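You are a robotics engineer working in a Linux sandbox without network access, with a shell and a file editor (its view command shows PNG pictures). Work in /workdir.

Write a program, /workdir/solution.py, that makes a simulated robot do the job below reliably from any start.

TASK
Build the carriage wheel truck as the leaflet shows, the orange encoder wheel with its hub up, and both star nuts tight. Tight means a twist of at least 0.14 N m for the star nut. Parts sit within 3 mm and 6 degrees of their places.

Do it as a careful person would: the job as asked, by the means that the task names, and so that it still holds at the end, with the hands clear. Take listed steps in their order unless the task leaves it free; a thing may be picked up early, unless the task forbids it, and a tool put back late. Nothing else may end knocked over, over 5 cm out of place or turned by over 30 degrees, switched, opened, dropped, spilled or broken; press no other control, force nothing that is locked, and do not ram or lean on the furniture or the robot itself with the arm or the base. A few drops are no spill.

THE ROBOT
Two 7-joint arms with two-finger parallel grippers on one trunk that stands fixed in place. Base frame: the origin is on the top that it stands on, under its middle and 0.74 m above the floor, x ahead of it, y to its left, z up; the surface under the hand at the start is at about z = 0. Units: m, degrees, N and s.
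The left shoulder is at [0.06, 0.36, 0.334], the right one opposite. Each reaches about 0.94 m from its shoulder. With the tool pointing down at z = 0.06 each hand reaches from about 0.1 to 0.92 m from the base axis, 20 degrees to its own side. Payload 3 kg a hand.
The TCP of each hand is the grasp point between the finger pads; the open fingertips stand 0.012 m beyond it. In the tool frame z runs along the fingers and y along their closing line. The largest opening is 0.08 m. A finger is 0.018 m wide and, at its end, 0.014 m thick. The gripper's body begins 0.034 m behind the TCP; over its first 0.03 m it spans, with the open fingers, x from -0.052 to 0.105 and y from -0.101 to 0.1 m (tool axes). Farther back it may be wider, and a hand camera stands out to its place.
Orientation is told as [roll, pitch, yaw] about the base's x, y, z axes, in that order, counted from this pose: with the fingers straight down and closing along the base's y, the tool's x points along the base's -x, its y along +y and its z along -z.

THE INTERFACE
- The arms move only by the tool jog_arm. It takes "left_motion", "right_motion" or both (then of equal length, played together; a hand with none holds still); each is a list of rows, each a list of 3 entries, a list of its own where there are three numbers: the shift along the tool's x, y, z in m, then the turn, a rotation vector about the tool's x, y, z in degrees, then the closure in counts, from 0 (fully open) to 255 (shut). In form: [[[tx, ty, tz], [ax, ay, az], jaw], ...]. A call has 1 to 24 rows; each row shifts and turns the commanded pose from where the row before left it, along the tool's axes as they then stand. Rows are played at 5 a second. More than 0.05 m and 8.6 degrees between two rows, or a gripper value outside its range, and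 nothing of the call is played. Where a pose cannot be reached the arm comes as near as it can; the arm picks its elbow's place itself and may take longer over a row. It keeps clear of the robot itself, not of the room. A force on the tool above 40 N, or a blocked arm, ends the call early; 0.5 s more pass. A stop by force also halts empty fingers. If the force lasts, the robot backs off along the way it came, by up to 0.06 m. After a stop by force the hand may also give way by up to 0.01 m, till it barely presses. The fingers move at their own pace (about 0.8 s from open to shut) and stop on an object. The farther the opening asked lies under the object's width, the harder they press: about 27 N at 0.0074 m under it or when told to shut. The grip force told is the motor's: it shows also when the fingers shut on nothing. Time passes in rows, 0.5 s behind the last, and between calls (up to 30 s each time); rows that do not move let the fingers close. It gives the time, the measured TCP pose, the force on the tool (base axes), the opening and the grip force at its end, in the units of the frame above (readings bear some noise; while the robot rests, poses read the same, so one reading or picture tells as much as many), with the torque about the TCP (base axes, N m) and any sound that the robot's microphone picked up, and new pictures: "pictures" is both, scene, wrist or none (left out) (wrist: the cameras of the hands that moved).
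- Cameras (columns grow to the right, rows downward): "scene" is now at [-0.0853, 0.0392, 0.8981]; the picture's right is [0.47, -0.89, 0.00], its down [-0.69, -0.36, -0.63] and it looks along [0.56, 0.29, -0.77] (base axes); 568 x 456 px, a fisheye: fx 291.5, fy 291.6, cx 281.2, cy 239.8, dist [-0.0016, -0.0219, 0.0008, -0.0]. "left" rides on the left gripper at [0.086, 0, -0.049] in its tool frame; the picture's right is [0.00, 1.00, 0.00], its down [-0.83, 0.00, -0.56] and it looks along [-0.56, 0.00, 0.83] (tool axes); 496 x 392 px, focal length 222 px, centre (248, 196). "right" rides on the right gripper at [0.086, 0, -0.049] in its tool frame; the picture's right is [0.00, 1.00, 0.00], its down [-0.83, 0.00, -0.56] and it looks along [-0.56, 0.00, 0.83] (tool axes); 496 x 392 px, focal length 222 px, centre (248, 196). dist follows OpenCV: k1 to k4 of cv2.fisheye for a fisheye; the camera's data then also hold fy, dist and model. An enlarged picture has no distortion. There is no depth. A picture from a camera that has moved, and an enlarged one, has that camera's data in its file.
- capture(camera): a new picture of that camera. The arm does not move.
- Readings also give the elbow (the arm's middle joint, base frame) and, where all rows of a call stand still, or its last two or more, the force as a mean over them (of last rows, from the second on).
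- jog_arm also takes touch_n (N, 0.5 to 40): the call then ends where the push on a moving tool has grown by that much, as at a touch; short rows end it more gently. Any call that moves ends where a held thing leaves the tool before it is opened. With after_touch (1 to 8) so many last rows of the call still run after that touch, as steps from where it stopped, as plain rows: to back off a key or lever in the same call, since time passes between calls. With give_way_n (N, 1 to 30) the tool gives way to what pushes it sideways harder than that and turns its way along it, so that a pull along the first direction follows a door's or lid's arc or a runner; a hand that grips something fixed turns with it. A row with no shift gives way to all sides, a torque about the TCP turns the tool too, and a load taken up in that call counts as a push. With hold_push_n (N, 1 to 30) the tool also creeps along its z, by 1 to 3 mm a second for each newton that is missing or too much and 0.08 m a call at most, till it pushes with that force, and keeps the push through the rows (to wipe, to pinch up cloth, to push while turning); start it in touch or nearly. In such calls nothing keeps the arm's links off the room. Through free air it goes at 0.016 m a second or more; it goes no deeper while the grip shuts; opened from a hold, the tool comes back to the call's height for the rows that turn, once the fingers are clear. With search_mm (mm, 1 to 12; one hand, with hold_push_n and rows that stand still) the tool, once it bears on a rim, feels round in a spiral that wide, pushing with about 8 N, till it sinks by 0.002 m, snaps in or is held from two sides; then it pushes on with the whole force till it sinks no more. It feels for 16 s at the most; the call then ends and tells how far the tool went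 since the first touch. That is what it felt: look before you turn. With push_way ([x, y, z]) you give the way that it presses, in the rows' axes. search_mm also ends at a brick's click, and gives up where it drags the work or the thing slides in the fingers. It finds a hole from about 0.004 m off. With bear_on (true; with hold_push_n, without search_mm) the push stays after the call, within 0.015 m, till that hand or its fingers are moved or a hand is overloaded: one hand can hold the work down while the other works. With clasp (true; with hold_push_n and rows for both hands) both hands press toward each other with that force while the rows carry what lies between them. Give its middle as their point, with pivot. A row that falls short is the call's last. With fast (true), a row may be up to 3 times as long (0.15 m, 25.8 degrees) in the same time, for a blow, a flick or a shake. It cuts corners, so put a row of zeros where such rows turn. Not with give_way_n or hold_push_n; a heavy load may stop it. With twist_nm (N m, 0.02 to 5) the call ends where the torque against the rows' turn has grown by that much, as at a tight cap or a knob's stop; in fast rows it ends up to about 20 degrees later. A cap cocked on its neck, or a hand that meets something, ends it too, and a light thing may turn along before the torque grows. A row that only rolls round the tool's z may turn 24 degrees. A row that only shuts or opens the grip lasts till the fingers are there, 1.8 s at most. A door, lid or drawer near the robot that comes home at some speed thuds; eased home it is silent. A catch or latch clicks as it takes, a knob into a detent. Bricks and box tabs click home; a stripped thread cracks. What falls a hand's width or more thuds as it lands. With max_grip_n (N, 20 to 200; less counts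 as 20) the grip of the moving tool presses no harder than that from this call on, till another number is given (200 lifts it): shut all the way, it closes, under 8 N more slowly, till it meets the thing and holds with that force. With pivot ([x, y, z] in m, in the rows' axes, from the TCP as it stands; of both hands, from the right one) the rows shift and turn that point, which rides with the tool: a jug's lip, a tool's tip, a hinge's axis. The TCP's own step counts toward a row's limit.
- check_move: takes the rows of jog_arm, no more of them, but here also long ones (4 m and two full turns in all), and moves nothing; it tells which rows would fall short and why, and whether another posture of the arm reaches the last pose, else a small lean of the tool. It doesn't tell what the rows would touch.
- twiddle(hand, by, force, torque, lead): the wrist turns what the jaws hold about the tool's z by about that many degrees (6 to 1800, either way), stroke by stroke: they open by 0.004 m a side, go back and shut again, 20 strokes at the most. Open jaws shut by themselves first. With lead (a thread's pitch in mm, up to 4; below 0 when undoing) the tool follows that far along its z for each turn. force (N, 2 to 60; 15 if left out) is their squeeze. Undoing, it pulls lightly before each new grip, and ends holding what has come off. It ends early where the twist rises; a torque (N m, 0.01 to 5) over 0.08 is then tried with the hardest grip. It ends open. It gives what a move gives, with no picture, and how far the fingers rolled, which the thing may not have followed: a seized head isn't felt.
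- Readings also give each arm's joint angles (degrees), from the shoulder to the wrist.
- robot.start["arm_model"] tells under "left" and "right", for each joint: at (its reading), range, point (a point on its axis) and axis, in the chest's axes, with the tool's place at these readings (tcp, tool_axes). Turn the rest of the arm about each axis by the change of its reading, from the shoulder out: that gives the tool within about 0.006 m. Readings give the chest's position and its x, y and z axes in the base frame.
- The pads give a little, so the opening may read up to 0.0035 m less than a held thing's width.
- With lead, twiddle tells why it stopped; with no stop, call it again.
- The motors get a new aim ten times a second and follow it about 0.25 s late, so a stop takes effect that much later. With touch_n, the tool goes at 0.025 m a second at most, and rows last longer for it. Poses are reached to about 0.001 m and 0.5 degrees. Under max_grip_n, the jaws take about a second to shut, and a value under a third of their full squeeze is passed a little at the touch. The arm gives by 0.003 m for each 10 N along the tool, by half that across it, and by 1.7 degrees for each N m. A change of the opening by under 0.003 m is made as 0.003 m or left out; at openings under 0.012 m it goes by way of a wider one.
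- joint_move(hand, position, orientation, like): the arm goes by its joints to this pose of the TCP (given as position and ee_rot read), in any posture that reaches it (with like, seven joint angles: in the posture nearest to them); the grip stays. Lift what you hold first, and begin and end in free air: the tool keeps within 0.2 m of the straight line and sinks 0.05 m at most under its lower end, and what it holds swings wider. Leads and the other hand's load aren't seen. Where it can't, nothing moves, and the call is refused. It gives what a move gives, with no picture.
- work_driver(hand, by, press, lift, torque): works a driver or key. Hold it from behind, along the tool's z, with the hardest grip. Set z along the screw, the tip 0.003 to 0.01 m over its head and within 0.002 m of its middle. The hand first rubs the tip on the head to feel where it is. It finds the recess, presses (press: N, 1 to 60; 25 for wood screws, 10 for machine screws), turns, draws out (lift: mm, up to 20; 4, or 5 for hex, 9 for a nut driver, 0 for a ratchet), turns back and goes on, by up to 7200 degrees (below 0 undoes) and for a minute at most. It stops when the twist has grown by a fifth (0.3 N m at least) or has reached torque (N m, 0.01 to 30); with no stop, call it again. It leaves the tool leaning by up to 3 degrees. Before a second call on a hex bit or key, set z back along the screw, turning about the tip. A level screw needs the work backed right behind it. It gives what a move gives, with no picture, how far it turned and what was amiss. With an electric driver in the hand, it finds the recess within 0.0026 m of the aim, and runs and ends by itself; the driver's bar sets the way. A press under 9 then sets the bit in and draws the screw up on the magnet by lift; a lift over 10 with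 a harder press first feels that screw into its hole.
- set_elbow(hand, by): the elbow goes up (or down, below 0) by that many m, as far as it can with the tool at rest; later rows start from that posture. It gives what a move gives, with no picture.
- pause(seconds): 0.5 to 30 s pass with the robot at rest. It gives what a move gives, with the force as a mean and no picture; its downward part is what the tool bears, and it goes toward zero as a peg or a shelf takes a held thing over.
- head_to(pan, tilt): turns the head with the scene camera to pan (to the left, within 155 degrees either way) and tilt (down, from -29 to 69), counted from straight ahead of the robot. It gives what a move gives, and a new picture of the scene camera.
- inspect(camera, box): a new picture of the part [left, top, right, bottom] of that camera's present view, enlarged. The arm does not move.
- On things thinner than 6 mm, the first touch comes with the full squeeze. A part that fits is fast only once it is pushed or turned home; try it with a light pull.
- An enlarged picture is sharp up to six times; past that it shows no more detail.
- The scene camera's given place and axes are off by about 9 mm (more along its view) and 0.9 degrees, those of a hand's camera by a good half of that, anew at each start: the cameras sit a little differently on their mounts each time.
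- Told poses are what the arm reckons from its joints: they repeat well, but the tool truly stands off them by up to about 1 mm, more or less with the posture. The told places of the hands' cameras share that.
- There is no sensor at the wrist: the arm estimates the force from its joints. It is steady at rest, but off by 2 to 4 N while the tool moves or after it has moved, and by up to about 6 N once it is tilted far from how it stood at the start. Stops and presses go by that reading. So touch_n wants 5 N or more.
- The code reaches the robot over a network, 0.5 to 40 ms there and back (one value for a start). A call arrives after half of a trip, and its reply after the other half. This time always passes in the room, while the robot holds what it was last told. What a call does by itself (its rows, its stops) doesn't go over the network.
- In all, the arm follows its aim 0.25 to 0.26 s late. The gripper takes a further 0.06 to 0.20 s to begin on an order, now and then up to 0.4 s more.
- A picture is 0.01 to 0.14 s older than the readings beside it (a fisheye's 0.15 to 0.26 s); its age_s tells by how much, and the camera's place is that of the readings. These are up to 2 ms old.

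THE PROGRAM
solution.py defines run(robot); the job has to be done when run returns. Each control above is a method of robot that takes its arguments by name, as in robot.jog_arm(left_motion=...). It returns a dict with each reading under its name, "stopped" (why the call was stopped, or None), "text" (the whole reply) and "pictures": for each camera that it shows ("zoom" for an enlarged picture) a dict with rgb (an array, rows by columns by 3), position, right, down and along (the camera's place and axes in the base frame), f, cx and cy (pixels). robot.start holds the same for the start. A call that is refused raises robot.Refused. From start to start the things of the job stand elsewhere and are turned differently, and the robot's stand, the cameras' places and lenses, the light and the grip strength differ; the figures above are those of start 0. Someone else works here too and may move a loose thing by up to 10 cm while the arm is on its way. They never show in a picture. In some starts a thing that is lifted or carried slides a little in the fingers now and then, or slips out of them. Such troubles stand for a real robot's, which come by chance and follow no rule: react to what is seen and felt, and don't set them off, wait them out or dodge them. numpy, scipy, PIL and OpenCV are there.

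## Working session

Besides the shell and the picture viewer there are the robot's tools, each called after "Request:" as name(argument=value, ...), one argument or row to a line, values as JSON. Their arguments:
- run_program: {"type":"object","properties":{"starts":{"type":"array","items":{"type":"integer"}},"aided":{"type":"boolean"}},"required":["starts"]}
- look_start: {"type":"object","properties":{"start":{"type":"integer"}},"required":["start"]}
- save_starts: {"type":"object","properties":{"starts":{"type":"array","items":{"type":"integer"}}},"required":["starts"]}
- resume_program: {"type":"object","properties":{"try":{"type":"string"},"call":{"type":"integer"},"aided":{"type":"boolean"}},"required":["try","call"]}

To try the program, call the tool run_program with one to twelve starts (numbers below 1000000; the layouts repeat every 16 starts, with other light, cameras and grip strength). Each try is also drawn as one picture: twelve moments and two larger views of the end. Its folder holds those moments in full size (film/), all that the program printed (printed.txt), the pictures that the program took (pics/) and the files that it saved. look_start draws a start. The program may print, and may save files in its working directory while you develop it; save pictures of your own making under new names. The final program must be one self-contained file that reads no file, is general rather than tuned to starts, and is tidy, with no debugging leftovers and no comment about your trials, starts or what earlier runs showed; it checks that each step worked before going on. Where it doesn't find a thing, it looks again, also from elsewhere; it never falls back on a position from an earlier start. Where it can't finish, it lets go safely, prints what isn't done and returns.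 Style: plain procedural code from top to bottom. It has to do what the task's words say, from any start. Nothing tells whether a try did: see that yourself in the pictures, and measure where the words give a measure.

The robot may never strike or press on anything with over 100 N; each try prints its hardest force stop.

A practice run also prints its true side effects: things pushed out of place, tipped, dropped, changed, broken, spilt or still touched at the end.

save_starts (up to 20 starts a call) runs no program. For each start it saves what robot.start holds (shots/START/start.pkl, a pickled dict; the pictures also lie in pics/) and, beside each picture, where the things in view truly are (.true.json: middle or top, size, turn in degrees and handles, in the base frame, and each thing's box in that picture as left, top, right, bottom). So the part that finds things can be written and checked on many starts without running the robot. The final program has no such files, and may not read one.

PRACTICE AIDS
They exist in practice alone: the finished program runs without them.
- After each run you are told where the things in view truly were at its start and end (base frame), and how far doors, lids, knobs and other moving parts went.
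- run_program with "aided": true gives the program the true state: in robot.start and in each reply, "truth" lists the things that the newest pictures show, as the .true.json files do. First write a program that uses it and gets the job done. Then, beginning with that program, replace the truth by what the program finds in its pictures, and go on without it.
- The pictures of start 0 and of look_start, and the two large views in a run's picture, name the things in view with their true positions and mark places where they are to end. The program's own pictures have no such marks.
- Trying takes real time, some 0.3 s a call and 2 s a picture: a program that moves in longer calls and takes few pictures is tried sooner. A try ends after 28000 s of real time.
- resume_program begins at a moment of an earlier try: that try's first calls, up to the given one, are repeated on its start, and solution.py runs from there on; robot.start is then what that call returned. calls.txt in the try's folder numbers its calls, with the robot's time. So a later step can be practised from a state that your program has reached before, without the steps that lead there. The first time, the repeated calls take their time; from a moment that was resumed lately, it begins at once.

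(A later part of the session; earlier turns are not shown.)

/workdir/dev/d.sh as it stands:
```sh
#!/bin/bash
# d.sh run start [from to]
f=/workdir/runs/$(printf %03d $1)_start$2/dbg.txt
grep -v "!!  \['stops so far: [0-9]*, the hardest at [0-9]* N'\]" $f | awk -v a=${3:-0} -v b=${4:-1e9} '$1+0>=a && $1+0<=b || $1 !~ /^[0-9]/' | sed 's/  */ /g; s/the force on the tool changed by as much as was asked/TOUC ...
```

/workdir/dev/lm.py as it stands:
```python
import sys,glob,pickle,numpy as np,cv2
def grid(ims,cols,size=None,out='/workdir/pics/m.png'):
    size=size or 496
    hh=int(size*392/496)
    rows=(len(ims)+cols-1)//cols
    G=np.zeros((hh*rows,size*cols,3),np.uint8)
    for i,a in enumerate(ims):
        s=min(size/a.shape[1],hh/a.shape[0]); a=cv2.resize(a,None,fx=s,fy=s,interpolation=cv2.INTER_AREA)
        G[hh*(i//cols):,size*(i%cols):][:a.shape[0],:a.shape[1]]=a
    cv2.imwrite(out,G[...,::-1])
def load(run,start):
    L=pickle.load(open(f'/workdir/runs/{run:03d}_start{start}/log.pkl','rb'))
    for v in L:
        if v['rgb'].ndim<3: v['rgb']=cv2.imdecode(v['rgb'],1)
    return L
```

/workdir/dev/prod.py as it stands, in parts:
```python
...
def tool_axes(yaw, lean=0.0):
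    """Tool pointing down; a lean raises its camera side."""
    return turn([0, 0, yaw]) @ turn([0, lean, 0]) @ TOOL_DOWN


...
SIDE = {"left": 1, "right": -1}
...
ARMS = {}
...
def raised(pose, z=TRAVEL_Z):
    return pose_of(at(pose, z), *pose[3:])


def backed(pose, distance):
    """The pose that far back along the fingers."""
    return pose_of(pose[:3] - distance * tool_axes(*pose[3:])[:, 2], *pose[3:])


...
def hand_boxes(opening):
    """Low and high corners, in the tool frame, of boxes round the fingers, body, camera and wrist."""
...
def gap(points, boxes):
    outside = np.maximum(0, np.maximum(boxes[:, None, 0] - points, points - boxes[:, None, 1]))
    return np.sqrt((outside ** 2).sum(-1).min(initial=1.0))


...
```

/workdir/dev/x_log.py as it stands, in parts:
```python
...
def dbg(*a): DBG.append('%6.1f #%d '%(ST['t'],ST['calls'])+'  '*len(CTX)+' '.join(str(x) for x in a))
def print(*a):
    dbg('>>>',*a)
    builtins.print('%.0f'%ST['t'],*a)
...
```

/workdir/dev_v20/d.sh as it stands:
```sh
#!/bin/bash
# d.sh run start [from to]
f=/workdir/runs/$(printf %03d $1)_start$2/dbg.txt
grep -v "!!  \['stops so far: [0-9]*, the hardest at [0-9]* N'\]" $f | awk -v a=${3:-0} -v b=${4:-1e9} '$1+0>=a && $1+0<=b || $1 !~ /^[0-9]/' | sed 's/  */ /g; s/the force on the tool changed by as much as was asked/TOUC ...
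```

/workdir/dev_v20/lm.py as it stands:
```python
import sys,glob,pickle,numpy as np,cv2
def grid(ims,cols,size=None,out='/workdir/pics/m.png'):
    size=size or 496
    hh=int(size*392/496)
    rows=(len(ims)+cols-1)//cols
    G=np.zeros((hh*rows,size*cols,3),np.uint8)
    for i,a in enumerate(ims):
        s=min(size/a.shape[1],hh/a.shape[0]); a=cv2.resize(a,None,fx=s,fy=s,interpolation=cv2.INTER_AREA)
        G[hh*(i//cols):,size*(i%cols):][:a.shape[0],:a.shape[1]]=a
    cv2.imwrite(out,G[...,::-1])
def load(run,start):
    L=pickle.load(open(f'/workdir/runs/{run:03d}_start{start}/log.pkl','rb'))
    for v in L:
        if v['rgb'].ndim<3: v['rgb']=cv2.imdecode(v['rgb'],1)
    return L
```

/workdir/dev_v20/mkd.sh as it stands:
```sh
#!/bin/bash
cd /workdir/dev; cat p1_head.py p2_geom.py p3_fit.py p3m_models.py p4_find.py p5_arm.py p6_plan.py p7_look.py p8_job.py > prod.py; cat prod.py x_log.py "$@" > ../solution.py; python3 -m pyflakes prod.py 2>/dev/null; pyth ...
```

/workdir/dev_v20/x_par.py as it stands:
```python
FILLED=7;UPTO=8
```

```bash
cd /workdir/dev; sed -i 's/^NUT_GRIP = 22/NUT_GRIP = 26/; s/at about twice that/at over twice that/' p8_job.py; cat >> x_drop.py <<'E'
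def tighten(robot,seat): return min(ARMS,key=lambda h:ARMS[h]['parked'])
_shh=seat_height
def seat_height(robot,hand,seat):
    r=_shh(robot,hand,seat)
    return 0 if seat['kind']=='nut' else r
E
echo 'SEED=0;ROWS=38;PDROP=0.35;MAXDROP=4' > x_par.py; ./mkd.sh x_par.py x_drop.py
```

```text
1517 prod.py
```

Request:
run_program(
  starts=[38,42,45,34,36,37,39,40],
  aided=true,
)

```text
start 38: the program ran to its end; ended at 584 s after 617 calls; force stops 0; side effects: none; picture: runs/027_start38/film.png
truly, at the start (base frame, m): truck plate middle [0.3, -0.072, 0.038], turned -90.0 degrees; brass spacer middle [0.449, -0.157, 0.005], turned -98.0 degrees; grooved wheel middle [0.288, 0.133, 0.009], turned -64.0 degrees; brass spacer middle [0.491, -0.171, 0.005], turned -114.0 degrees; brass spacer middle [0.399, -0.106, 0.005], turned 53.0 degrees; grooved wheel middle [0.188, -0.126, 0.009], turned -113.0 degrees; encoder wheel middle [0.29, -0.32, 0.013], turned -85.0 degrees; keeper bar middle [0.463, 0.165, 0.005], turned 101.0 degrees; star nut middle [0.204, 0.198, 0.008], turned 128.0 degrees; star nut middle [0.324, -0.399, 0.008], turned 58.0 degrees; leaflet middle [0.649, -0.022, 0.133], turned -85.0 degrees
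truly, at the end (base frame, m): truck plate middle [0.3, -0.072, 0.038], turned -90.0 degrees; grooved wheel middle [0.3, -0.152, 0.033], turned -58.0 degrees; brass spacer middle [0.3, 0.007, 0.047], turned 155.0 degrees; grooved wheel middle [0.3, 0.008, 0.033], turned -168.0 degrees; encoder wheel middle [0.3, -0.072, 0.039], turned -16.0 degrees; keeper bar middle [0.3, -0.071, 0.057], turned 90.0 degrees; star nut middle [0.3, -0.152, 0.078], turned 108.0 degrees; star nut middle [0.3, 0.008, 0.078], turned 123.0 degrees; eyelet bar middle [0.42, 0.85, 0.014], turned -96.0 degrees
236 Trouble: a move was stopped.
258 Trouble: a move was stopped.
320 DROP spacer at plate(-80,-0,58) -> ([-80, 0, 46], 'tilt', 0)
584 The truck is built and both star nuts are tight.
real 544 cpu 37 pics 131 checks 50 calls 617 elbow 0.41

start 42: the program ran to its end; ended at 294 s after 343 calls; force stops 0; side effects: none; picture: runs/027_start42/film.png
truly, at the start (base frame, m): truck plate middle [0.341, 0.097, 0.038], turned -7.0 degrees; grooved wheel middle [0.416, 0.275, 0.009], turned -35.0 degrees; grooved wheel middle [0.224, -0.278, 0.009], turned -158.0 degrees; encoder wheel middle [0.106, 0.077, 0.013], turned -75.0 degrees; keeper bar middle [0.423, -0.078, 0.005], turned 75.0 degrees; star nut middle [0.346, 0.347, 0.008], turned -166.0 degrees; star nut middle [0.532, -0.121, 0.008], turned -126.0 degrees; leaflet middle [0.66, 0.209, 0.133], turned -92.0 degrees
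truly, at the end (base frame, m): truck plate middle [0.341, 0.098, 0.038], turned -7.0 degrees; brass spacer middle [0.419, 0.089, 0.047], turned -152.0 degrees; brass spacer middle [0.262, 0.325, 0.005], turned 23.0 degrees; grooved wheel middle [0.419, 0.089, 0.033], turned -59.0 degrees; brass spacer middle [0.42, 0.088, 0.019], turned -45.0 degrees; grooved wheel middle [0.261, 0.108, 0.033], turned -135.0 degrees; encoder wheel middle [0.106, 0.077, 0.013], turned -75.0 degrees; keeper bar middle [0.423, -0.078, 0.005], turned 75.0 degrees; star nut middle [0.346, 0.347, 0.008], turned -166.0 degrees; star nut middle [0.532, -0.121, 0.008], turned -126.0 degrees; leaflet middle [0.66, 0.209, 0.133], turned -92.0 degrees
180 DROP wheel at plate(80,1,68) -> ([81, 1, 32], 'tilt', 0)
260 Trouble: the arm fell short.
263 Trouble: the arm fell short.
264 Trouble: the arm fell short.
266 Trouble: the arm fell short.
268 Trouble: the arm fell short.
270 Trouble: the arm fell short.
271 Trouble: the arm fell short.
273 Trouble: the arm fell short.
275 Trouble: the arm fell short.
276 Trouble: the arm fell short.
278 Trouble: the arm fell short.
280 Trouble: the arm fell short.
282 Trouble: the arm fell short.
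283 Trouble: the arm fell short.
285 Trouble: the arm fell short.
287 Trouble: the arm fell short.
288 Trouble: the arm fell short.
290 Trouble: the arm fell short.
292 Trouble: the arm fell short.
294 Trouble: the arm fell short.
294 Not done: spacer, encoder, bar, nut, nut.
real 269 cpu 16 pics 67 checks 24 calls 343 elbow 0.28

start 45: the program ran to its end; ended at 757 s after 788 calls; force stops 0; side effects: none; picture: runs/027_start45/film.png
truly, at the start (base frame, m): truck plate middle [0.27, -0.023, 0.038], turned -88.0 degrees; brass spacer middle [0.441, 0.19, 0.005], turned -42.0 degrees; grooved wheel middle [0.387, 0.122, 0.009], turned -180.0 degrees; brass spacer middle [0.428, -0.195, 0.005], turned -180.0 degrees; grooved wheel middle [0.154, 0.019, 0.009], turned -131.0 degrees; encoder wheel middle [0.398, -0.259, 0.013], turned -172.0 degrees; keeper bar middle [0.412, -0.064, 0.005], turned -77.0 degrees; star nut middle [0.307, 0.352, 0.008], turned 7.0 degrees; star nut middle [0.357, -0.42, 0.008], turned 146.0 degrees; leaflet middle [0.64, -0.038, 0.133], turned -90.0 degrees
truly, at the end (base frame, m): truck plate middle [0.27, -0.023, 0.038], turned -88.0 degrees; brass spacer middle [0.272, -0.103, 0.047], turned -73.0 degrees; grooved wheel middle [0.267, 0.057, 0.033], turned -104.0 degrees; grooved wheel middle [0.272, -0.102, 0.033], turned -145.0 degrees; encoder wheel middle [0.27, -0.023, 0.039], turned -129.0 degrees; keeper bar middle [0.27, -0.022, 0.057], turned -88.0 degrees; star nut middle [0.267, 0.057, 0.078], turned -12.0 degrees; star nut middle [0.272, -0.103, 0.078], turned -138.0 degrees
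149 Trouble: a move was stopped.
179 DROP wheel at plate(36,77,123) -> ([35, 69, 8], 'tilt', 0)
179 Trouble: a move was stopped.
224 DROP wheel at plate(103,-74,121) -> ([104, -71, 8], 'tilt', 0)
224 Trouble: a move was stopped.
253 DROP wheel at plate(26,70,122) -> ([6, 84, 8], 'tilt', 0)
253 Trouble: a move was stopped.
517 DROP spacer at plate(80,-0,88) -> ([80, 1, 47], 'tilt', 0)
519 Trouble: the spacer is not in the fingers.
757 The truck is built and both star nuts are tight.
real 695 cpu 48 pics 162 checks 61 calls 788 elbow 0.38

start 34: the program ran to its end; ended at 718 s after 665 calls; force stops 0; side effects: none; picture: runs/027_start34/film.png
truly, at the start (base frame, m): truck plate middle [0.281, 0.006, 0.038], turned -91.0 degrees; grooved wheel middle [0.188, 0.142, 0.009], turned 169.0 degrees; brass spacer middle [0.46, 0.105, 0.005], turned -50.0 degrees; grooved wheel middle [0.115, 0.038, 0.009], turned 149.0 degrees; encoder wheel middle [0.49, -0.345, 0.013], turned -157.0 degrees; keeper bar middle [0.373, -0.078, 0.005], turned 97.0 degrees; star nut middle [0.148, 0.209, 0.008], turned -163.0 degrees; star nut middle [0.264, -0.334, 0.008], turned -170.0 degrees; leaflet middle [0.626, 0.059, 0.133], turned -87.0 degrees
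truly, at the end (base frame, m): truck plate middle [0.281, 0.006, 0.038], turned -91.0 degrees; brass spacer middle [0.279, -0.074, 0.047], turned -94.0 degrees; grooved wheel middle [0.279, -0.075, 0.033], turned 129.0 degrees; grooved wheel middle [0.283, 0.086, 0.033], turned -171.0 degrees; encoder wheel middle [0.282, 0.006, 0.039], turned -102.0 degrees; keeper bar middle [0.353, -0.034, 0.024], turned -178.0 degrees; star nut middle [0.148, 0.209, 0.008], turned -163.0 degrees; star nut middle [0.264, -0.334, 0.008], turned -170.0 degrees
424 DROP bar at plate(-37,-77,130) -> ([-37, -73, 24], 'tilt', 90)
424 Trouble: a move was stopped.
510 Trouble: no bar was found in reach.
579 Trouble: no bar was found in reach.
651 Trouble: no bar was found in reach.
693 Trouble: the bar cannot be slid clear.
697 Trouble: the bar cannot be slid clear.
700 Trouble: the bar cannot be slid clear.
704 Trouble: the bar cannot be slid clear.
706 Trouble: the bar cannot be slid clear.
710 Trouble: the bar cannot be slid clear.
718 Not done: bar, nut, nut.
real 625 cpu 101 pics 139 checks 76 calls 665 elbow 0.48

start 36: the program ran to its end; ended at 411 s after 419 calls; force stops 0; side effects: none; picture: runs/027_start36/film.png
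truly, at the start (base frame, m): truck plate middle [0.294, 0.107, 0.038], turned -92.0 degrees; grooved wheel middle [0.428, 0.263, 0.009], turned -57.0 degrees; grooved wheel middle [0.233, -0.112, 0.009], turned -14.0 degrees; encoder wheel middle [0.021, -0.228, 0.013], turned -81.0 degrees; keeper bar middle [0.342, -0.217, 0.005], turned -99.0 degrees; star nut middle [0.086, 0.138, 0.008], turned -134.0 degrees; star nut middle [0.139, -0.042, 0.008], turned -69.0 degrees; leaflet middle [0.555, -0.04, 0.133], turned -94.0 degrees
truly, at the end (base frame, m): truck plate middle [0.293, 0.107, 0.038], turned -93.0 degrees; brass spacer middle [0.296, 0.187, 0.019], turned -82.0 degrees; grooved wheel middle [0.29, 0.027, 0.033], turned -96.0 degrees; brass spacer middle [0.384, 0.099, 0.005], turned -163.0 degrees; brass spacer middle [0.406, -0.112, 0.005], turned -3.0 degrees; grooved wheel middle [0.236, 0.082, 0.017], turned 73.0 degrees; encoder wheel middle [0.021, -0.228, 0.013], turned -81.0 degrees; keeper bar middle [0.342, -0.217, 0.005], turned -99.0 degrees; star nut middle [0.086, 0.138, 0.008], turned -134.0 degrees; star nut middle [0.139, -0.042, 0.008], turned -69.0 degrees
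35 Trouble: the spacer is no longer there.
114 Trouble: a move was stopped.
208 DROP wheel at plate(-187,56,123) -> ([-187, 44, 8], 'tilt', 0)
208 Trouble: a move was stopped.
241 DROP wheel at plate(-25,40,130) -> ([-28, 54, 17], 'tilt', 24)
241 Trouble: a move was stopped.
304 DROP wheel at plate(-80,-0,87) -> ([-80, -1, 33], 'tilt', 0)
307 Trouble: the wheel is not in the fingers.
309 Trouble: a move was stopped.
345 Trouble: no wheel was found in reach.
351 Trouble: no wheel was found in reach.
358 Trouble: no wheel was found in reach.
363 Trouble: no wheel was found in reach.
368 Trouble: no wheel was found in reach.
374 Trouble: no wheel was found in reach.
381 Trouble: no wheel was found in reach.
388 Trouble: no wheel was found in reach.
396 Trouble: no wheel was found in reach.
404 Trouble: no wheel was found in reach.
411 Not done: wheel, spacer, spacer, encoder, bar, nut, nut.
real 429 cpu 81 pics 68 checks 34 calls 419 elbow 0.43

start 37: the program ran to its end; ended at 861 s after 736 calls; force stops 0; side effects: none; picture: runs/027_start37/film.png
truly, at the start (base frame, m): truck plate middle [0.239, -0.049, 0.038], turned 91.0 degrees; grooved wheel middle [0.497, 0.137, 0.009], turned -36.0 degrees; brass spacer middle [0.381, -0.211, 0.005], turned 86.0 degrees; grooved wheel middle [0.281, -0.25, 0.009], turned 2.0 degrees; encoder wheel middle [0.409, -0.309, 0.013], turned -125.0 degrees; keeper bar middle [0.404, -0.019, 0.005], turned -89.0 degrees; star nut middle [0.3, 0.252, 0.008], turned -88.0 degrees; star nut middle [0.44, -0.191, 0.008], turned -120.0 degrees; leaflet middle [0.615, -0.153, 0.133], turned -79.0 degrees
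truly, at the end (base frame, m): truck plate middle [0.239, -0.049, 0.038], turned 91.0 degrees; brass spacer middle [0.315, -0.141, 0.005], turned 28.0 degrees; brass spacer middle [0.239, 0.031, 0.019], turned -60.0 degrees; grooved wheel middle [0.179, -0.075, 0.016], turned -104.0 degrees; grooved wheel middle [0.241, -0.13, 0.033], turned 2.0 degrees; encoder wheel middle [0.409, -0.309, 0.013], turned -125.0 degrees; keeper bar middle [0.404, -0.019, 0.005], turned -89.0 degrees; star nut middle [0.3, 0.252, 0.008], turned -88.0 degrees; star nut middle [0.44, -0.191, 0.008], turned -120.0 degrees; eyelet bar middle [0.42, 0.85, 0.014], turned -96.0 degrees
164 DROP wheel at plate(-37,33,126) -> ([-24, 61, 15], 'tilt', 19)
164 Trouble: a move was stopped.
285 Trouble: no wheel was where it had been seen.
372 Trouble: no wheel was where it had been seen.
423 Trouble: the wheel is no longer there.
500 Trouble: no wheel was where it had been seen.
550 Trouble: the wheel is no longer there.
626 Trouble: no wheel was where it had been seen.
675 Trouble: the wheel is no longer there.
692 Trouble: the wheel is no longer there.
774 Trouble: no wheel was where it had been seen.
854 Trouble: the wheel is no longer there.
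861 Not done: wheel, spacer, spacer, encoder, bar, nut, nut.
real 741 cpu 162 pics 115 checks 77 calls 736 elbow 0.41

start 39: the program ran to its end; ended at 315 s after 321 calls; force stops 0; side effects: none; picture: runs/027_start39/film.png
truly, at the start (base frame, m): truck plate middle [0.267, 0.057, 0.038], turned -88.0 degrees; grooved wheel middle [0.405, 0.44, 0.009], turned 46.0 degrees; grooved wheel middle [0.169, -0.041, 0.009], turned -80.0 degrees; encoder wheel middle [0.305, -0.339, 0.013], turned 39.0 degrees; keeper bar middle [0.374, 0.037, 0.005], turned 73.0 degrees; star nut middle [0.406, 0.19, 0.008], turned -80.0 degrees; star nut middle [0.445, -0.21, 0.008], turned 177.0 degrees; leaflet middle [0.568, 0.163, 0.133], turned -95.0 degrees
truly, at the end (base frame, m): 
37 Trouble: the spacer is no longer there.
80 DROP spacer at plate(-80,-0,69) -> ([-80, 0, 19], 'tilt', 0)
236 DROP wheel at plate(14,-47,132) -> None
236 Trouble: a move was stopped.
257 Trouble: no wheel was found in reach.
262 Trouble: no wheel was found in reach.
269 Trouble: no wheel was found in reach.
275 Trouble: no wheel was found in reach.
281 Trouble: no wheel was found in reach.
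287 Trouble: no wheel was found in reach.
295 Trouble: no wheel was found in reach.
302 Trouble: no wheel was found in reach.
308 Trouble: no wheel was found in reach.
315 Not done: wheel, spacer, spacer, encoder, bar, nut, nut.
real 335 cpu 66 pics 54 checks 23 calls 321 elbow 0.54

start 40: the program ran to its end; ended at 781 s after 827 calls; force stops 1, the hardest at 47 N; side effects: none; picture: runs/027_start40/film.png
truly, at the start (base frame, m): truck plate middle [0.3, 0.101, 0.038], turned -90.0 degrees; grooved wheel middle [0.412, 0.187, 0.009], turned 69.0 degrees; grooved wheel middle [0.352, -0.199, 0.009], turned 165.0 degrees; encoder wheel middle [0.424, -0.01, 0.013], turned 16.0 degrees; keeper bar middle [0.088, 0.129, 0.005], turned -95.0 degrees; star nut middle [0.191, 0.119, 0.008], turned 143.0 degrees; star nut middle [0.229, -0.074, 0.008], turned -64.0 degrees; leaflet middle [0.624, 0.08, 0.133], turned -84.0 degrees
truly, at the end (base frame, m): truck plate middle [0.3, 0.101, 0.038], turned -90.0 degrees; grooved wheel middle [0.3, 0.181, 0.033], turned -58.0 degrees; grooved wheel middle [0.3, 0.021, 0.033], turned -173.0 degrees; encoder wheel middle [0.301, 0.101, 0.039], turned 33.0 degrees; keeper bar middle [0.299, 0.1, 0.057], turned 90.0 degrees; star nut middle [0.3, 0.181, 0.078], turned -134.0 degrees; star nut middle [0.3, 0.021, 0.078], turned -66.0 degrees
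94 DROP spacer at plate(53,-17,124) -> ([53, -17, 19], 'tilt', 0)
94 Trouble: a move was stopped.
113 Trouble: the spacer is not gripped as it should be.
162 DROP spacer at plate(80,0,93) -> ([80, -3, 19], 'tilt', 0)
165 Trouble: the spacer is not in the fingers.
188 Trouble: a move was stopped.
304 Trouble: the spacer is no longer there.
520 Trouble: a move was stopped.
561 Trouble: the arm fell short.
568 Trouble: a move was stopped.
682 DROP nut at plate(-81,0,98) -> ([-79, -1, 77], 'tilt', 0)
696 Trouble: the nut is not in the fingers.
705 Trouble: no nut was found in reach.
782 The truck is built and both star nuts are tight.
real 717 cpu 62 pics 162 checks 93 calls 827 elbow 0.40
```

```bash
cd /workdir/dev; for s in 38 45 36 40 42; do echo == $s; W=250 ./d.sh 27 $s | grep -B1 -E ">>> Trouble: (a move|the arm fell|the spacer is not grip)" | grep -v "^--" | grep -v ">>> Trouble" | head -8; done; W=200 ./d.sh 27 42 245 266
```

```text
== 38
 236.5 #255 !! ['heard: thud', 'row 5 (left hand): the held thing left the tool; the commanded pose is now the measured one'] [('[389.0 -100.7 123.9 y-108.5 l0.1]', 0.0, [1.9, -2.7, -0.1])]
 258.0 #278 !! ['heard: thud', 'row 2 (left hand): the held thing left the tool; the commanded pose is now the measured one'] [('[390.1 -87.8 120.1 y-173.6 l-0.1]', 0.0, [-0.1, -0.1, 0.3])]
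== 45
 149.4 #155 !! ['heard: thud', 'row 4 (right hand): the held thing left the tool; the commanded pose is now the measured one'] [('[369.5 82.3 124.5 y62.2 l-0.2]', 0.0, [-0.4, -1.0, 1.0])]
 178.8 #186 >>> DROP wheel at plate(36,77,123) -> ([35, 69, 8], 'tilt', 0)
 223.7 #231 >>> DROP wheel at plate(103,-74,121) -> ([104, -71, 8], 'tilt', 0)
 252.8 #262 >>> DROP wheel at plate(26,70,122) -> ([6, 84, 8], 'tilt', 0)
== 36
 113.5 #115 !! ['row 10 (right hand): the held thing left the tool; the commanded pose is now the measured one'] [('[280.1 164.4 124.5 y110.2 l0.3]', 0.0, [0.9, -1.4, 1.7])]
 207.5 #208 >>> DROP wheel at plate(-187,56,123) -> ([-187, 44, 8], 'tilt', 0)
 240.6 #245 >>> DROP wheel at plate(-25,40,130) -> ([-28, 54, 17], 'tilt', 24)
 308.9 #314 !! ['row 1 (left hand): the held thing left the tool; the commanded pose is now the measured one'] [('[290.7 27.6 117.0 y-85.6 l-1.0]', 0.0, [1.6, -1.5, -0.7])]
== 40
 94.4 #104 >>> DROP spacer at plate(53,-17,124) -> ([53, -17, 19], 'tilt', 0)
 113.1 #127 held False [-4.6 0. 16.01] lean 14.9 skew 0.00 w 0.0166 v26 sh 0.36 0.32
 187.8 #216 !! ['row 1 (left hand): the held thing left the tool; the commanded pose is now the measured one'] [('[411.0 186.8 49.8 y-25.9 l-0.1]', 0.0101, [-0.8, 0.3, 0.5])]
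 519.8 #568 !! ['row 1 (left hand): the held thing left the tool; the commanded pose is now the measured one'] [('[100.1 141.4 45.8 y-95.1 l14.9]', 0.0, [-0.9, -2.3, -1.3])]
 561.1 #602 !! ["right hand out of reach, approached as far as the arm can: row 1 (row 1: the arm would meet the robot's body; short by 0.018 m and 0.0 degrees)"] [('[101.7 154.2 30.0 y263.8 l-0.2]', 0.0259, [-0.1, 1.3, -2.8])]
 568.0 #606 !! ['heard: thud', 'row 22 (right hand): the held thing left the tool; the commanded pose is now the measured one'] [('[296.7 -122.6 120.5 y106.3 l0.3]', 0.0, [0.4, 0.8, -1.1])]
== 42
 260.0 #304 !! ["right hand out of reach, approached as far as the arm can: row 1 (row 1: the arm would meet the robot's body; short by 0.03 m and 0.0 degrees)"] [('[262.2 324.5 13.9 y73.4 l0.0]', 0.017, [0.9, 2.0, 1.6])]
 262.7 #307 !! ["right hand out of reach, approached as far as the arm can: row 1 (row 1: the arm would meet the robot's body; short by 0.018 m and 0.0 degrees)"] [('[262.6 324.2 31.6 y73.4 l-0.1]', 0.03, [0.3, 1.6, -0.7])]
 264.4 #309 !! ["right hand out of reach, approached as far as the arm can: row 1 (row 1: the arm would meet the robot's body; short by 0.03 m and 0.0 degrees)"] [('[262.8 324.5 31.5 y73.4 l-0.1]', 0.03, [0.5, 0.7, 0.2])]
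 266.1 #311 !! ["right hand out of reach, approached as far as the arm can: row 1 (row 1: the arm would meet the robot's body; short by 0.03 m and 0.0 degrees)"] [('[262.8 324.5 31.5 y73.4 l-0.1]', 0.03, [0.5, 0.7, 0.1])]
 267.8 #313 !! ["right hand out of reach, approached as far as the arm can: row 1 (row 1: the arm would meet the robot's body; short by 0.03 m and 0.0 degrees)"] [('[262.8 324.4 31.5 y73.4 l-0.1]', 0.03, [0.4, 0.6, 0.1])]
 269.6 #315 !! ["right hand out of reach, approached as far as the arm can: row 1 (row 1: the arm would meet the robot's body; short by 0.03 m and 0.0 degrees)"] [('[262.8 324.5 31.5 y73.4 l-0.1]', 0.03, [0.6, 0.6, 0.2])]
 271.3 #317 !! ["right hand out of reach, approached as far as the arm can: row 1 (row 1: the arm would meet the robot's body; short by 0.03 m and 0.0 degrees)"] [('[262.8 324.4 31.5 y73.4 l-0.1]', 0.03, [0.5, 0.6, 0.1])]
 273.0 #319 !! ["right hand out of reach, approached as far as the arm can: row 1 (row 1: the arm would meet the robot's body; short by 0.03 m and 0.0 degrees)"] [('[262.8 324.5 31.5 y73.4 l-0.1]', 0.03, [0.5, 0.6, 0.1])]
 246.7 #288 goto right [262.6 321.5 14.0 y73.4 l0.0] of 18 checks 24 elbows [[4, 31, 66], [30, -15, 40]]
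 247.7 #290 stock 63 nut(346,342)2.8 spa(262,322)3.4
 247.7 #291 part True spacer [262.54 324.61 -0.06] -2.7 v64 sh 0.98
 251.4 #295 part True spacer [262.23 324.72 0.17] -2.7 v65 sh 1.00
 254.9 #299 aim [ 0.37 -0.22 0.23]
 259.3 #303 held True [ 0.16 -0.1 13.56] lean -0.0 skew 0.00 w 0.017 v66 sh 0.98
 260.0 #304 !! ["right hand out of reach, approached as far as the arm can: row 1 (row 1: the arm would meet the robot's body; short by 0.03 m and 0.0 degrees)"] [('[262.2 324.5 13.9 y73.4 l0.0]', 0.0
 260.0 #304 >>> Trouble: the arm fell short.
 260.0 #304 recover
 262.7 #307 !! ["right hand out of reach, approached as far as the arm can: row 1 (row 1: the arm would meet the robot's body; short by 0.018 m and 0.0 degrees)"] [('[262.6 324.2 31.6 y73.4 l-0.1]', 0
 262.7 #307 >>> Trouble: the arm fell short.
 262.7 #307 recover
 264.4 #309 !! ["right hand out of reach, approached as far as the arm can: row 1 (row 1: the arm would meet the robot's body; short by 0.03 m and 0.0 degrees)"] [('[262.8 324.5 31.5 y73.4 l-0.1]', 0.
 264.4 #309 >>> Trouble: the arm fell short.
 264.4 #309 recover
```

```bash
cd /workdir/dev; W=200 ./d.sh 27 40 94 118;  W=200 ./d.sh 27 40 500 572 | grep -v "aim\|held"; W=200 ./d.sh 27 40 682 712; W=200 ./d.sh 27 39 236 258
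```

```text
 94.4 #104 >>> DROP spacer at plate(53,-17,124) -> ([53, -17, 19], 'tilt', 0)
 94.4 #104 >>> Trouble: a move was stopped.
 94.4 #104 recover
 96.6 #106 fill ('spacer', 1)
 96.6 #106 find_lost ('spacer', 1)
 96.6 #106 look_down left
 97.9 #108 goto left [315.2 152.5 220.0 y-69.1 l15.0] of 81 checks 10 elbows [[0, 34, 65], [-3, -38, 65]]
 99.0 #111 stock 22 enc(416,-10)1.3 whe(415,189)3.6 nut(232,-68)2.6 nut(196,123)2.1 spa(314,155)3.1 spa(330,318)3.0 bar(85,128)2.9
 99.0 #111 pick ('spacer', 1)
 99.0 #111 look_about
 102.9 #114 goto left [314.1 154.7 29.9 y-68.9 l15.0] of 4 checks 11 elbows [[8, 31, 66], [-3, -38, 65]]
 103.9 #116 stock 23 whe(414,188)3.6 nut(197,120)1.9 spa(315,155)3.4
 103.9 #117 part True spacer [314.75 153.5 13.99] 0.0 v24 sh 0.79
 106.9 #121 part True spacer [314.84 153.3 13.95] 0.0 v25 sh 0.56
 108.7 #123 aim [ 0.21 0.35 -0.38]
 113.1 #127 held False [-4.6 0. 16.01] lean 14.9 skew 0.00 w 0.0166 v26 sh 0.36 0.32
 113.1 #127 >>> Trouble: the spacer is not gripped as it should be.
 113.1 #127 recover
 506.6 #552 goto left [85.2 127.5 15.9 y-94.0 l15.0] of 1 checks 68 elbows [[-16, 38, 57], [-11, -58, 51]]
 507.6 #554 stock 110 nut(188,123)2.7 nut(25,-45)2.0 nut(51,33)1.7 nut(53,57)1.1 bar(86,129)3.1
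 507.6 #555 part True bar [ 86.75 129.35 0.13] 85.1 v111 sh 1.00
 511.1 #559 part True bar [ 86.74 128.86 0.35] 85.2 v112 sh 1.00
 519.8 #568 >>> Trouble: a move was stopped.
 519.8 #568 recover
 523.0 #571 fill ('bar', 0)
 523.0 #571 find_lost ('bar', 0)
 523.0 #571 look_down left
 524.5 #573 goto left [100.1 141.3 300.0 y-124.6 l15.0] of 63 checks 69 elbows [[-20, 50, 48], [-11, -58, 51]]
 525.5 #576 stock 115 nut(229,-70)2.7 nut(194,119)2.0 nut(6,-7)1.4 bar(93,141)3.8
 525.5 #576 pick ('bar', 0)
 525.5 #576 look_about
 546.0 #584 goto right [93.0 141.3 14.0 y264.0 l0.0] of 3 checks 71 elbows [[6, 31, 66], [31, -24, 50]]
 547.0 #586 stock 116 nut(189,122)2.6 bar(93,141)4.5
 547.0 #587 part True bar [ 94.31 142.25 0.11] 83.6 v117 sh 1.00
 550.6 #591 part True bar [ 94.56 142.69 0.14] 83.6 v118 sh 1.00
 561.1 #602 !! ["right hand out of reach, approached as far as the arm can: row 1 (row 1: the arm would meet the robot's body; short by 0.018 m and 0.0 degrees)"] [('[101.7 154.2 30.0 y263.8 l-0.2]', 
 561.1 #602 >>> Trouble: the arm fell short.
 561.1 #602 recover
 563.2 #604 put_down right
 568.0 #606 >>> Trouble: a move was stopped.
 568.0 #606 recover
 570.1 #608 fill ('bar', 0)
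 570.1 #608 find_lost ('bar', 0)
 570.1 #608 look_down right
 571.8 #610 goto right [296.5 -122.4 220.0 y75.1 l15.0] of 83 checks 73 elbows [[6, 31, 66], [17, -49, 62]]
 682.2 #727 >>> DROP nut at plate(-81,0,98) -> ([-79, -1, 77], 'tilt', 0)
 693.6 #740 aim [ 0.25 -0.15 1.54]
 694.5 #741 !! ['row 2 (left hand): the force on the tool passed its limit at 47 N (the readings are from after the stop); the commanded pose is now the measured one'] [('[299.1 18.9 98.7 y-85.4 l0.0]
 694.5 #741 lowered [299.1 18.9 98.7 y-85.4 l0.0] to 88.7
 695.5 #742 >>> Trouble: the nut is not in the fingers.
 695.5 #742 recover
 698.3 #745 fill ('nut', -1)
 698.3 #745 find_lost ('nut', -1)
 701.3 #747 goto left [363.7 98.8 135.0 y0.1 l15.0] of 54 checks 86 elbows [[7, 22, 63], [-12, -57, 51]]
 702.3 #749 plate left [298.75 99.44 0.65] 90.01 v147 sh 0.44 0.44
 702.3 #750 seat nut 8.39 v148 sh 0.72
 704.0 #752 goto left [363.8 98.6 135.0 y0.0 l15.0] of 54 checks 87 elbows [[7, 22, 63], [-12, -57, 51]]
 705.0 #754 plate left [298.47 99.26 0.64] 90.04 v149 sh 0.44 0.44
 705.0 #755 seat nut 8.29 v150 sh 0.70
 705.0 #755 fill ('nut', 1)
 705.0 #755 pick ('nut', 1)
 705.0 #755 look_about
 705.0 #755 >>> Trouble: no nut was found in reach.
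 705.0 #755 recover
 707.2 #756 fill ('nut', 1)
 707.2 #756 pick ('nut', 1)
 707.2 #756 survey
 238.1 #235 fill ('wheel', 1)
 238.1 #235 find_lost ('wheel', 1)
 238.1 #235 look_down left
 240.7 #237 goto left [312.3 72.2 220.0 y-78.8 l15.0] of 84 checks 21 elbows [[-3, 26, 63], [-7, -43, 63]]
 241.7 #240 stock 51 whe(389,70)3.7 nut(444,-202)3.0 nut(405,185)2.2 spa(35,-80)3.3 spa(89,120)3.1 bar(373,37)2.4
 241.7 #240 pick ('wheel', 1)
 241.7 #240 look_about
 247.3 #243 goto left [389.3 70.2 15.9 y-146.3 l15.0] of 2 checks 22 elbows [[8, 23, 63], [-7, -43, 63]]
 248.3 #245 stock 52 whe(381,70)2.8 nut(406,184)1.8 bar(372,37)4.1
 248.3 #246 part False wheel [381.3 70.2 0. ] 0.0 v53 sh 0.33
 248.3 #246 survey
 256.7 #256 stock 53 enc(301,-340)1.8 whe(394,75)4.0 nut(439,-212)2.8 nut(405,185)2.7 spa(84,119)2.9 spa(25,-85)2.6 bar(372,36)2.6
 256.7 #256 look_about
 256.7 #256 >>> Trouble: no wheel was found in reach.
 256.7 #256 recover
```

```bash
cd /workdir/dev; python3 - <<'E'
import re,glob,numpy as np
exec(open('prod.py').read())
from lm import *
def cl(p,side,op=0.03):
    pts=np.array([[0.06,0.36*side,z] for z in np.arange(0,0.33,0.01)])
    return gap((pts-p[:3])@tool_axes(*p[3:]),hand_boxes(op))
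rows=set()
for f in glob.glob('../runs/02?_start*/dbg.txt'):
    for m in re.finditer(r'goto (left|right) \[(\S+) (\S+) (\S+) y(\S+) l(\S+)\]',open(f).read()):
        h=m.group(1);p=np.array([float(x) for x in m.groups()[1:]]);p[:3]/=1000
        for s in (1,-1): rows.add((round(min(cl(p,s),cl(raised(backed(p,.06)),s)),3),'own' if s==SIDE[h] else 'other',f[8:19],tuple(p.round(2))))
for r in sorted(rows)[:16]: print(r[:3],[float(x) for x in r[3]])
print(cl(np.array([.2622,.3245,.0139,73.4,0]),1),cl(np.array([.1017,.1542,.03,263.8,0]),1),cl(np.array([.2911,-.3678,.0623,-2.2,15]),-1))
ims=[]
for st,tags in ((34,'look_down'),(36,'look_down'),(37,'see_part'),(39,'see_part'),(42,'see_again')):
    L=load(27,st);c=[v for v in L if v['tag'].endswith(tags) or (tags=='see_again' and v['tag'].endswith('pick'))]
    t={34:425,36:241,37:165,39:237,42:245}[st]
    c=[v for v in c if v['t']>t]
    ims.append(c[1 if tags=='look_down' else 0]['rgb'])
ims.append(cv2.imread('/workdir/runs/027_start42/film/'+sorted(__import__('os').listdir('/workdir/runs/027_start42/film'))[-1])[...,::-1])
grid(ims,3,520)
E
```

```text
(np.float64(0.061), 'other', '020_start17') [0.23, 0.25, 0.02, 119.5, 15.0]
(np.float64(0.086), 'other', '020_start24') [0.22, 0.29, 0.02, 31.6, 15.0]
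(np.float64(0.091), 'other', '020_start27') [0.26, 0.12, 0.05, 111.8, 30.1]
(np.float64(0.092), 'other', '020_start28') [0.23, 0.37, 0.01, 136.7, 0.0]
(np.float64(0.094), 'other', '020_start25') [0.19, 0.25, 0.01, 107.9, 0.0]
(np.float64(0.094), 'own', '020_start20') [0.02, -0.23, 0.03, 63.7, 45.0]
(np.float64(0.095), 'own', '025_start41') [0.19, 0.25, 0.02, -53.6, 30.0]
(np.float64(0.096), 'other', '020_start24') [0.23, 0.36, 0.02, -13.4, 30.0]
(np.float64(0.096), 'other', '020_start27') [0.11, 0.21, 0.02, 249.5, 30.0]
(np.float64(0.098), 'other', '027_start40') [0.23, 0.36, 0.02, -13.5, 30.0]
(np.float64(0.098), 'own', '025_start35') [0.12, 0.2, 0.05, -83.7, 29.6]
(np.float64(0.099), 'other', '020_start24') [0.23, 0.36, 0.02, -13.5, 30.0]
(np.float64(0.099), 'other', '027_start42') [0.23, -0.28, 0.01, -105.4, 0.0]
(np.float64(0.099), 'own', '025_start35') [0.12, 0.2, 0.05, -83.6, 29.7]
(np.float64(0.1), 'other', '020_start24') [0.23, 0.36, 0.02, -13.6, 30.0]
(np.float64(0.1), 'other', '027_start42') [0.26, 0.32, 0.01, 73.4, 0.0]
0.0989147615997265 0.10108651676144133 0.1383245359494163
```

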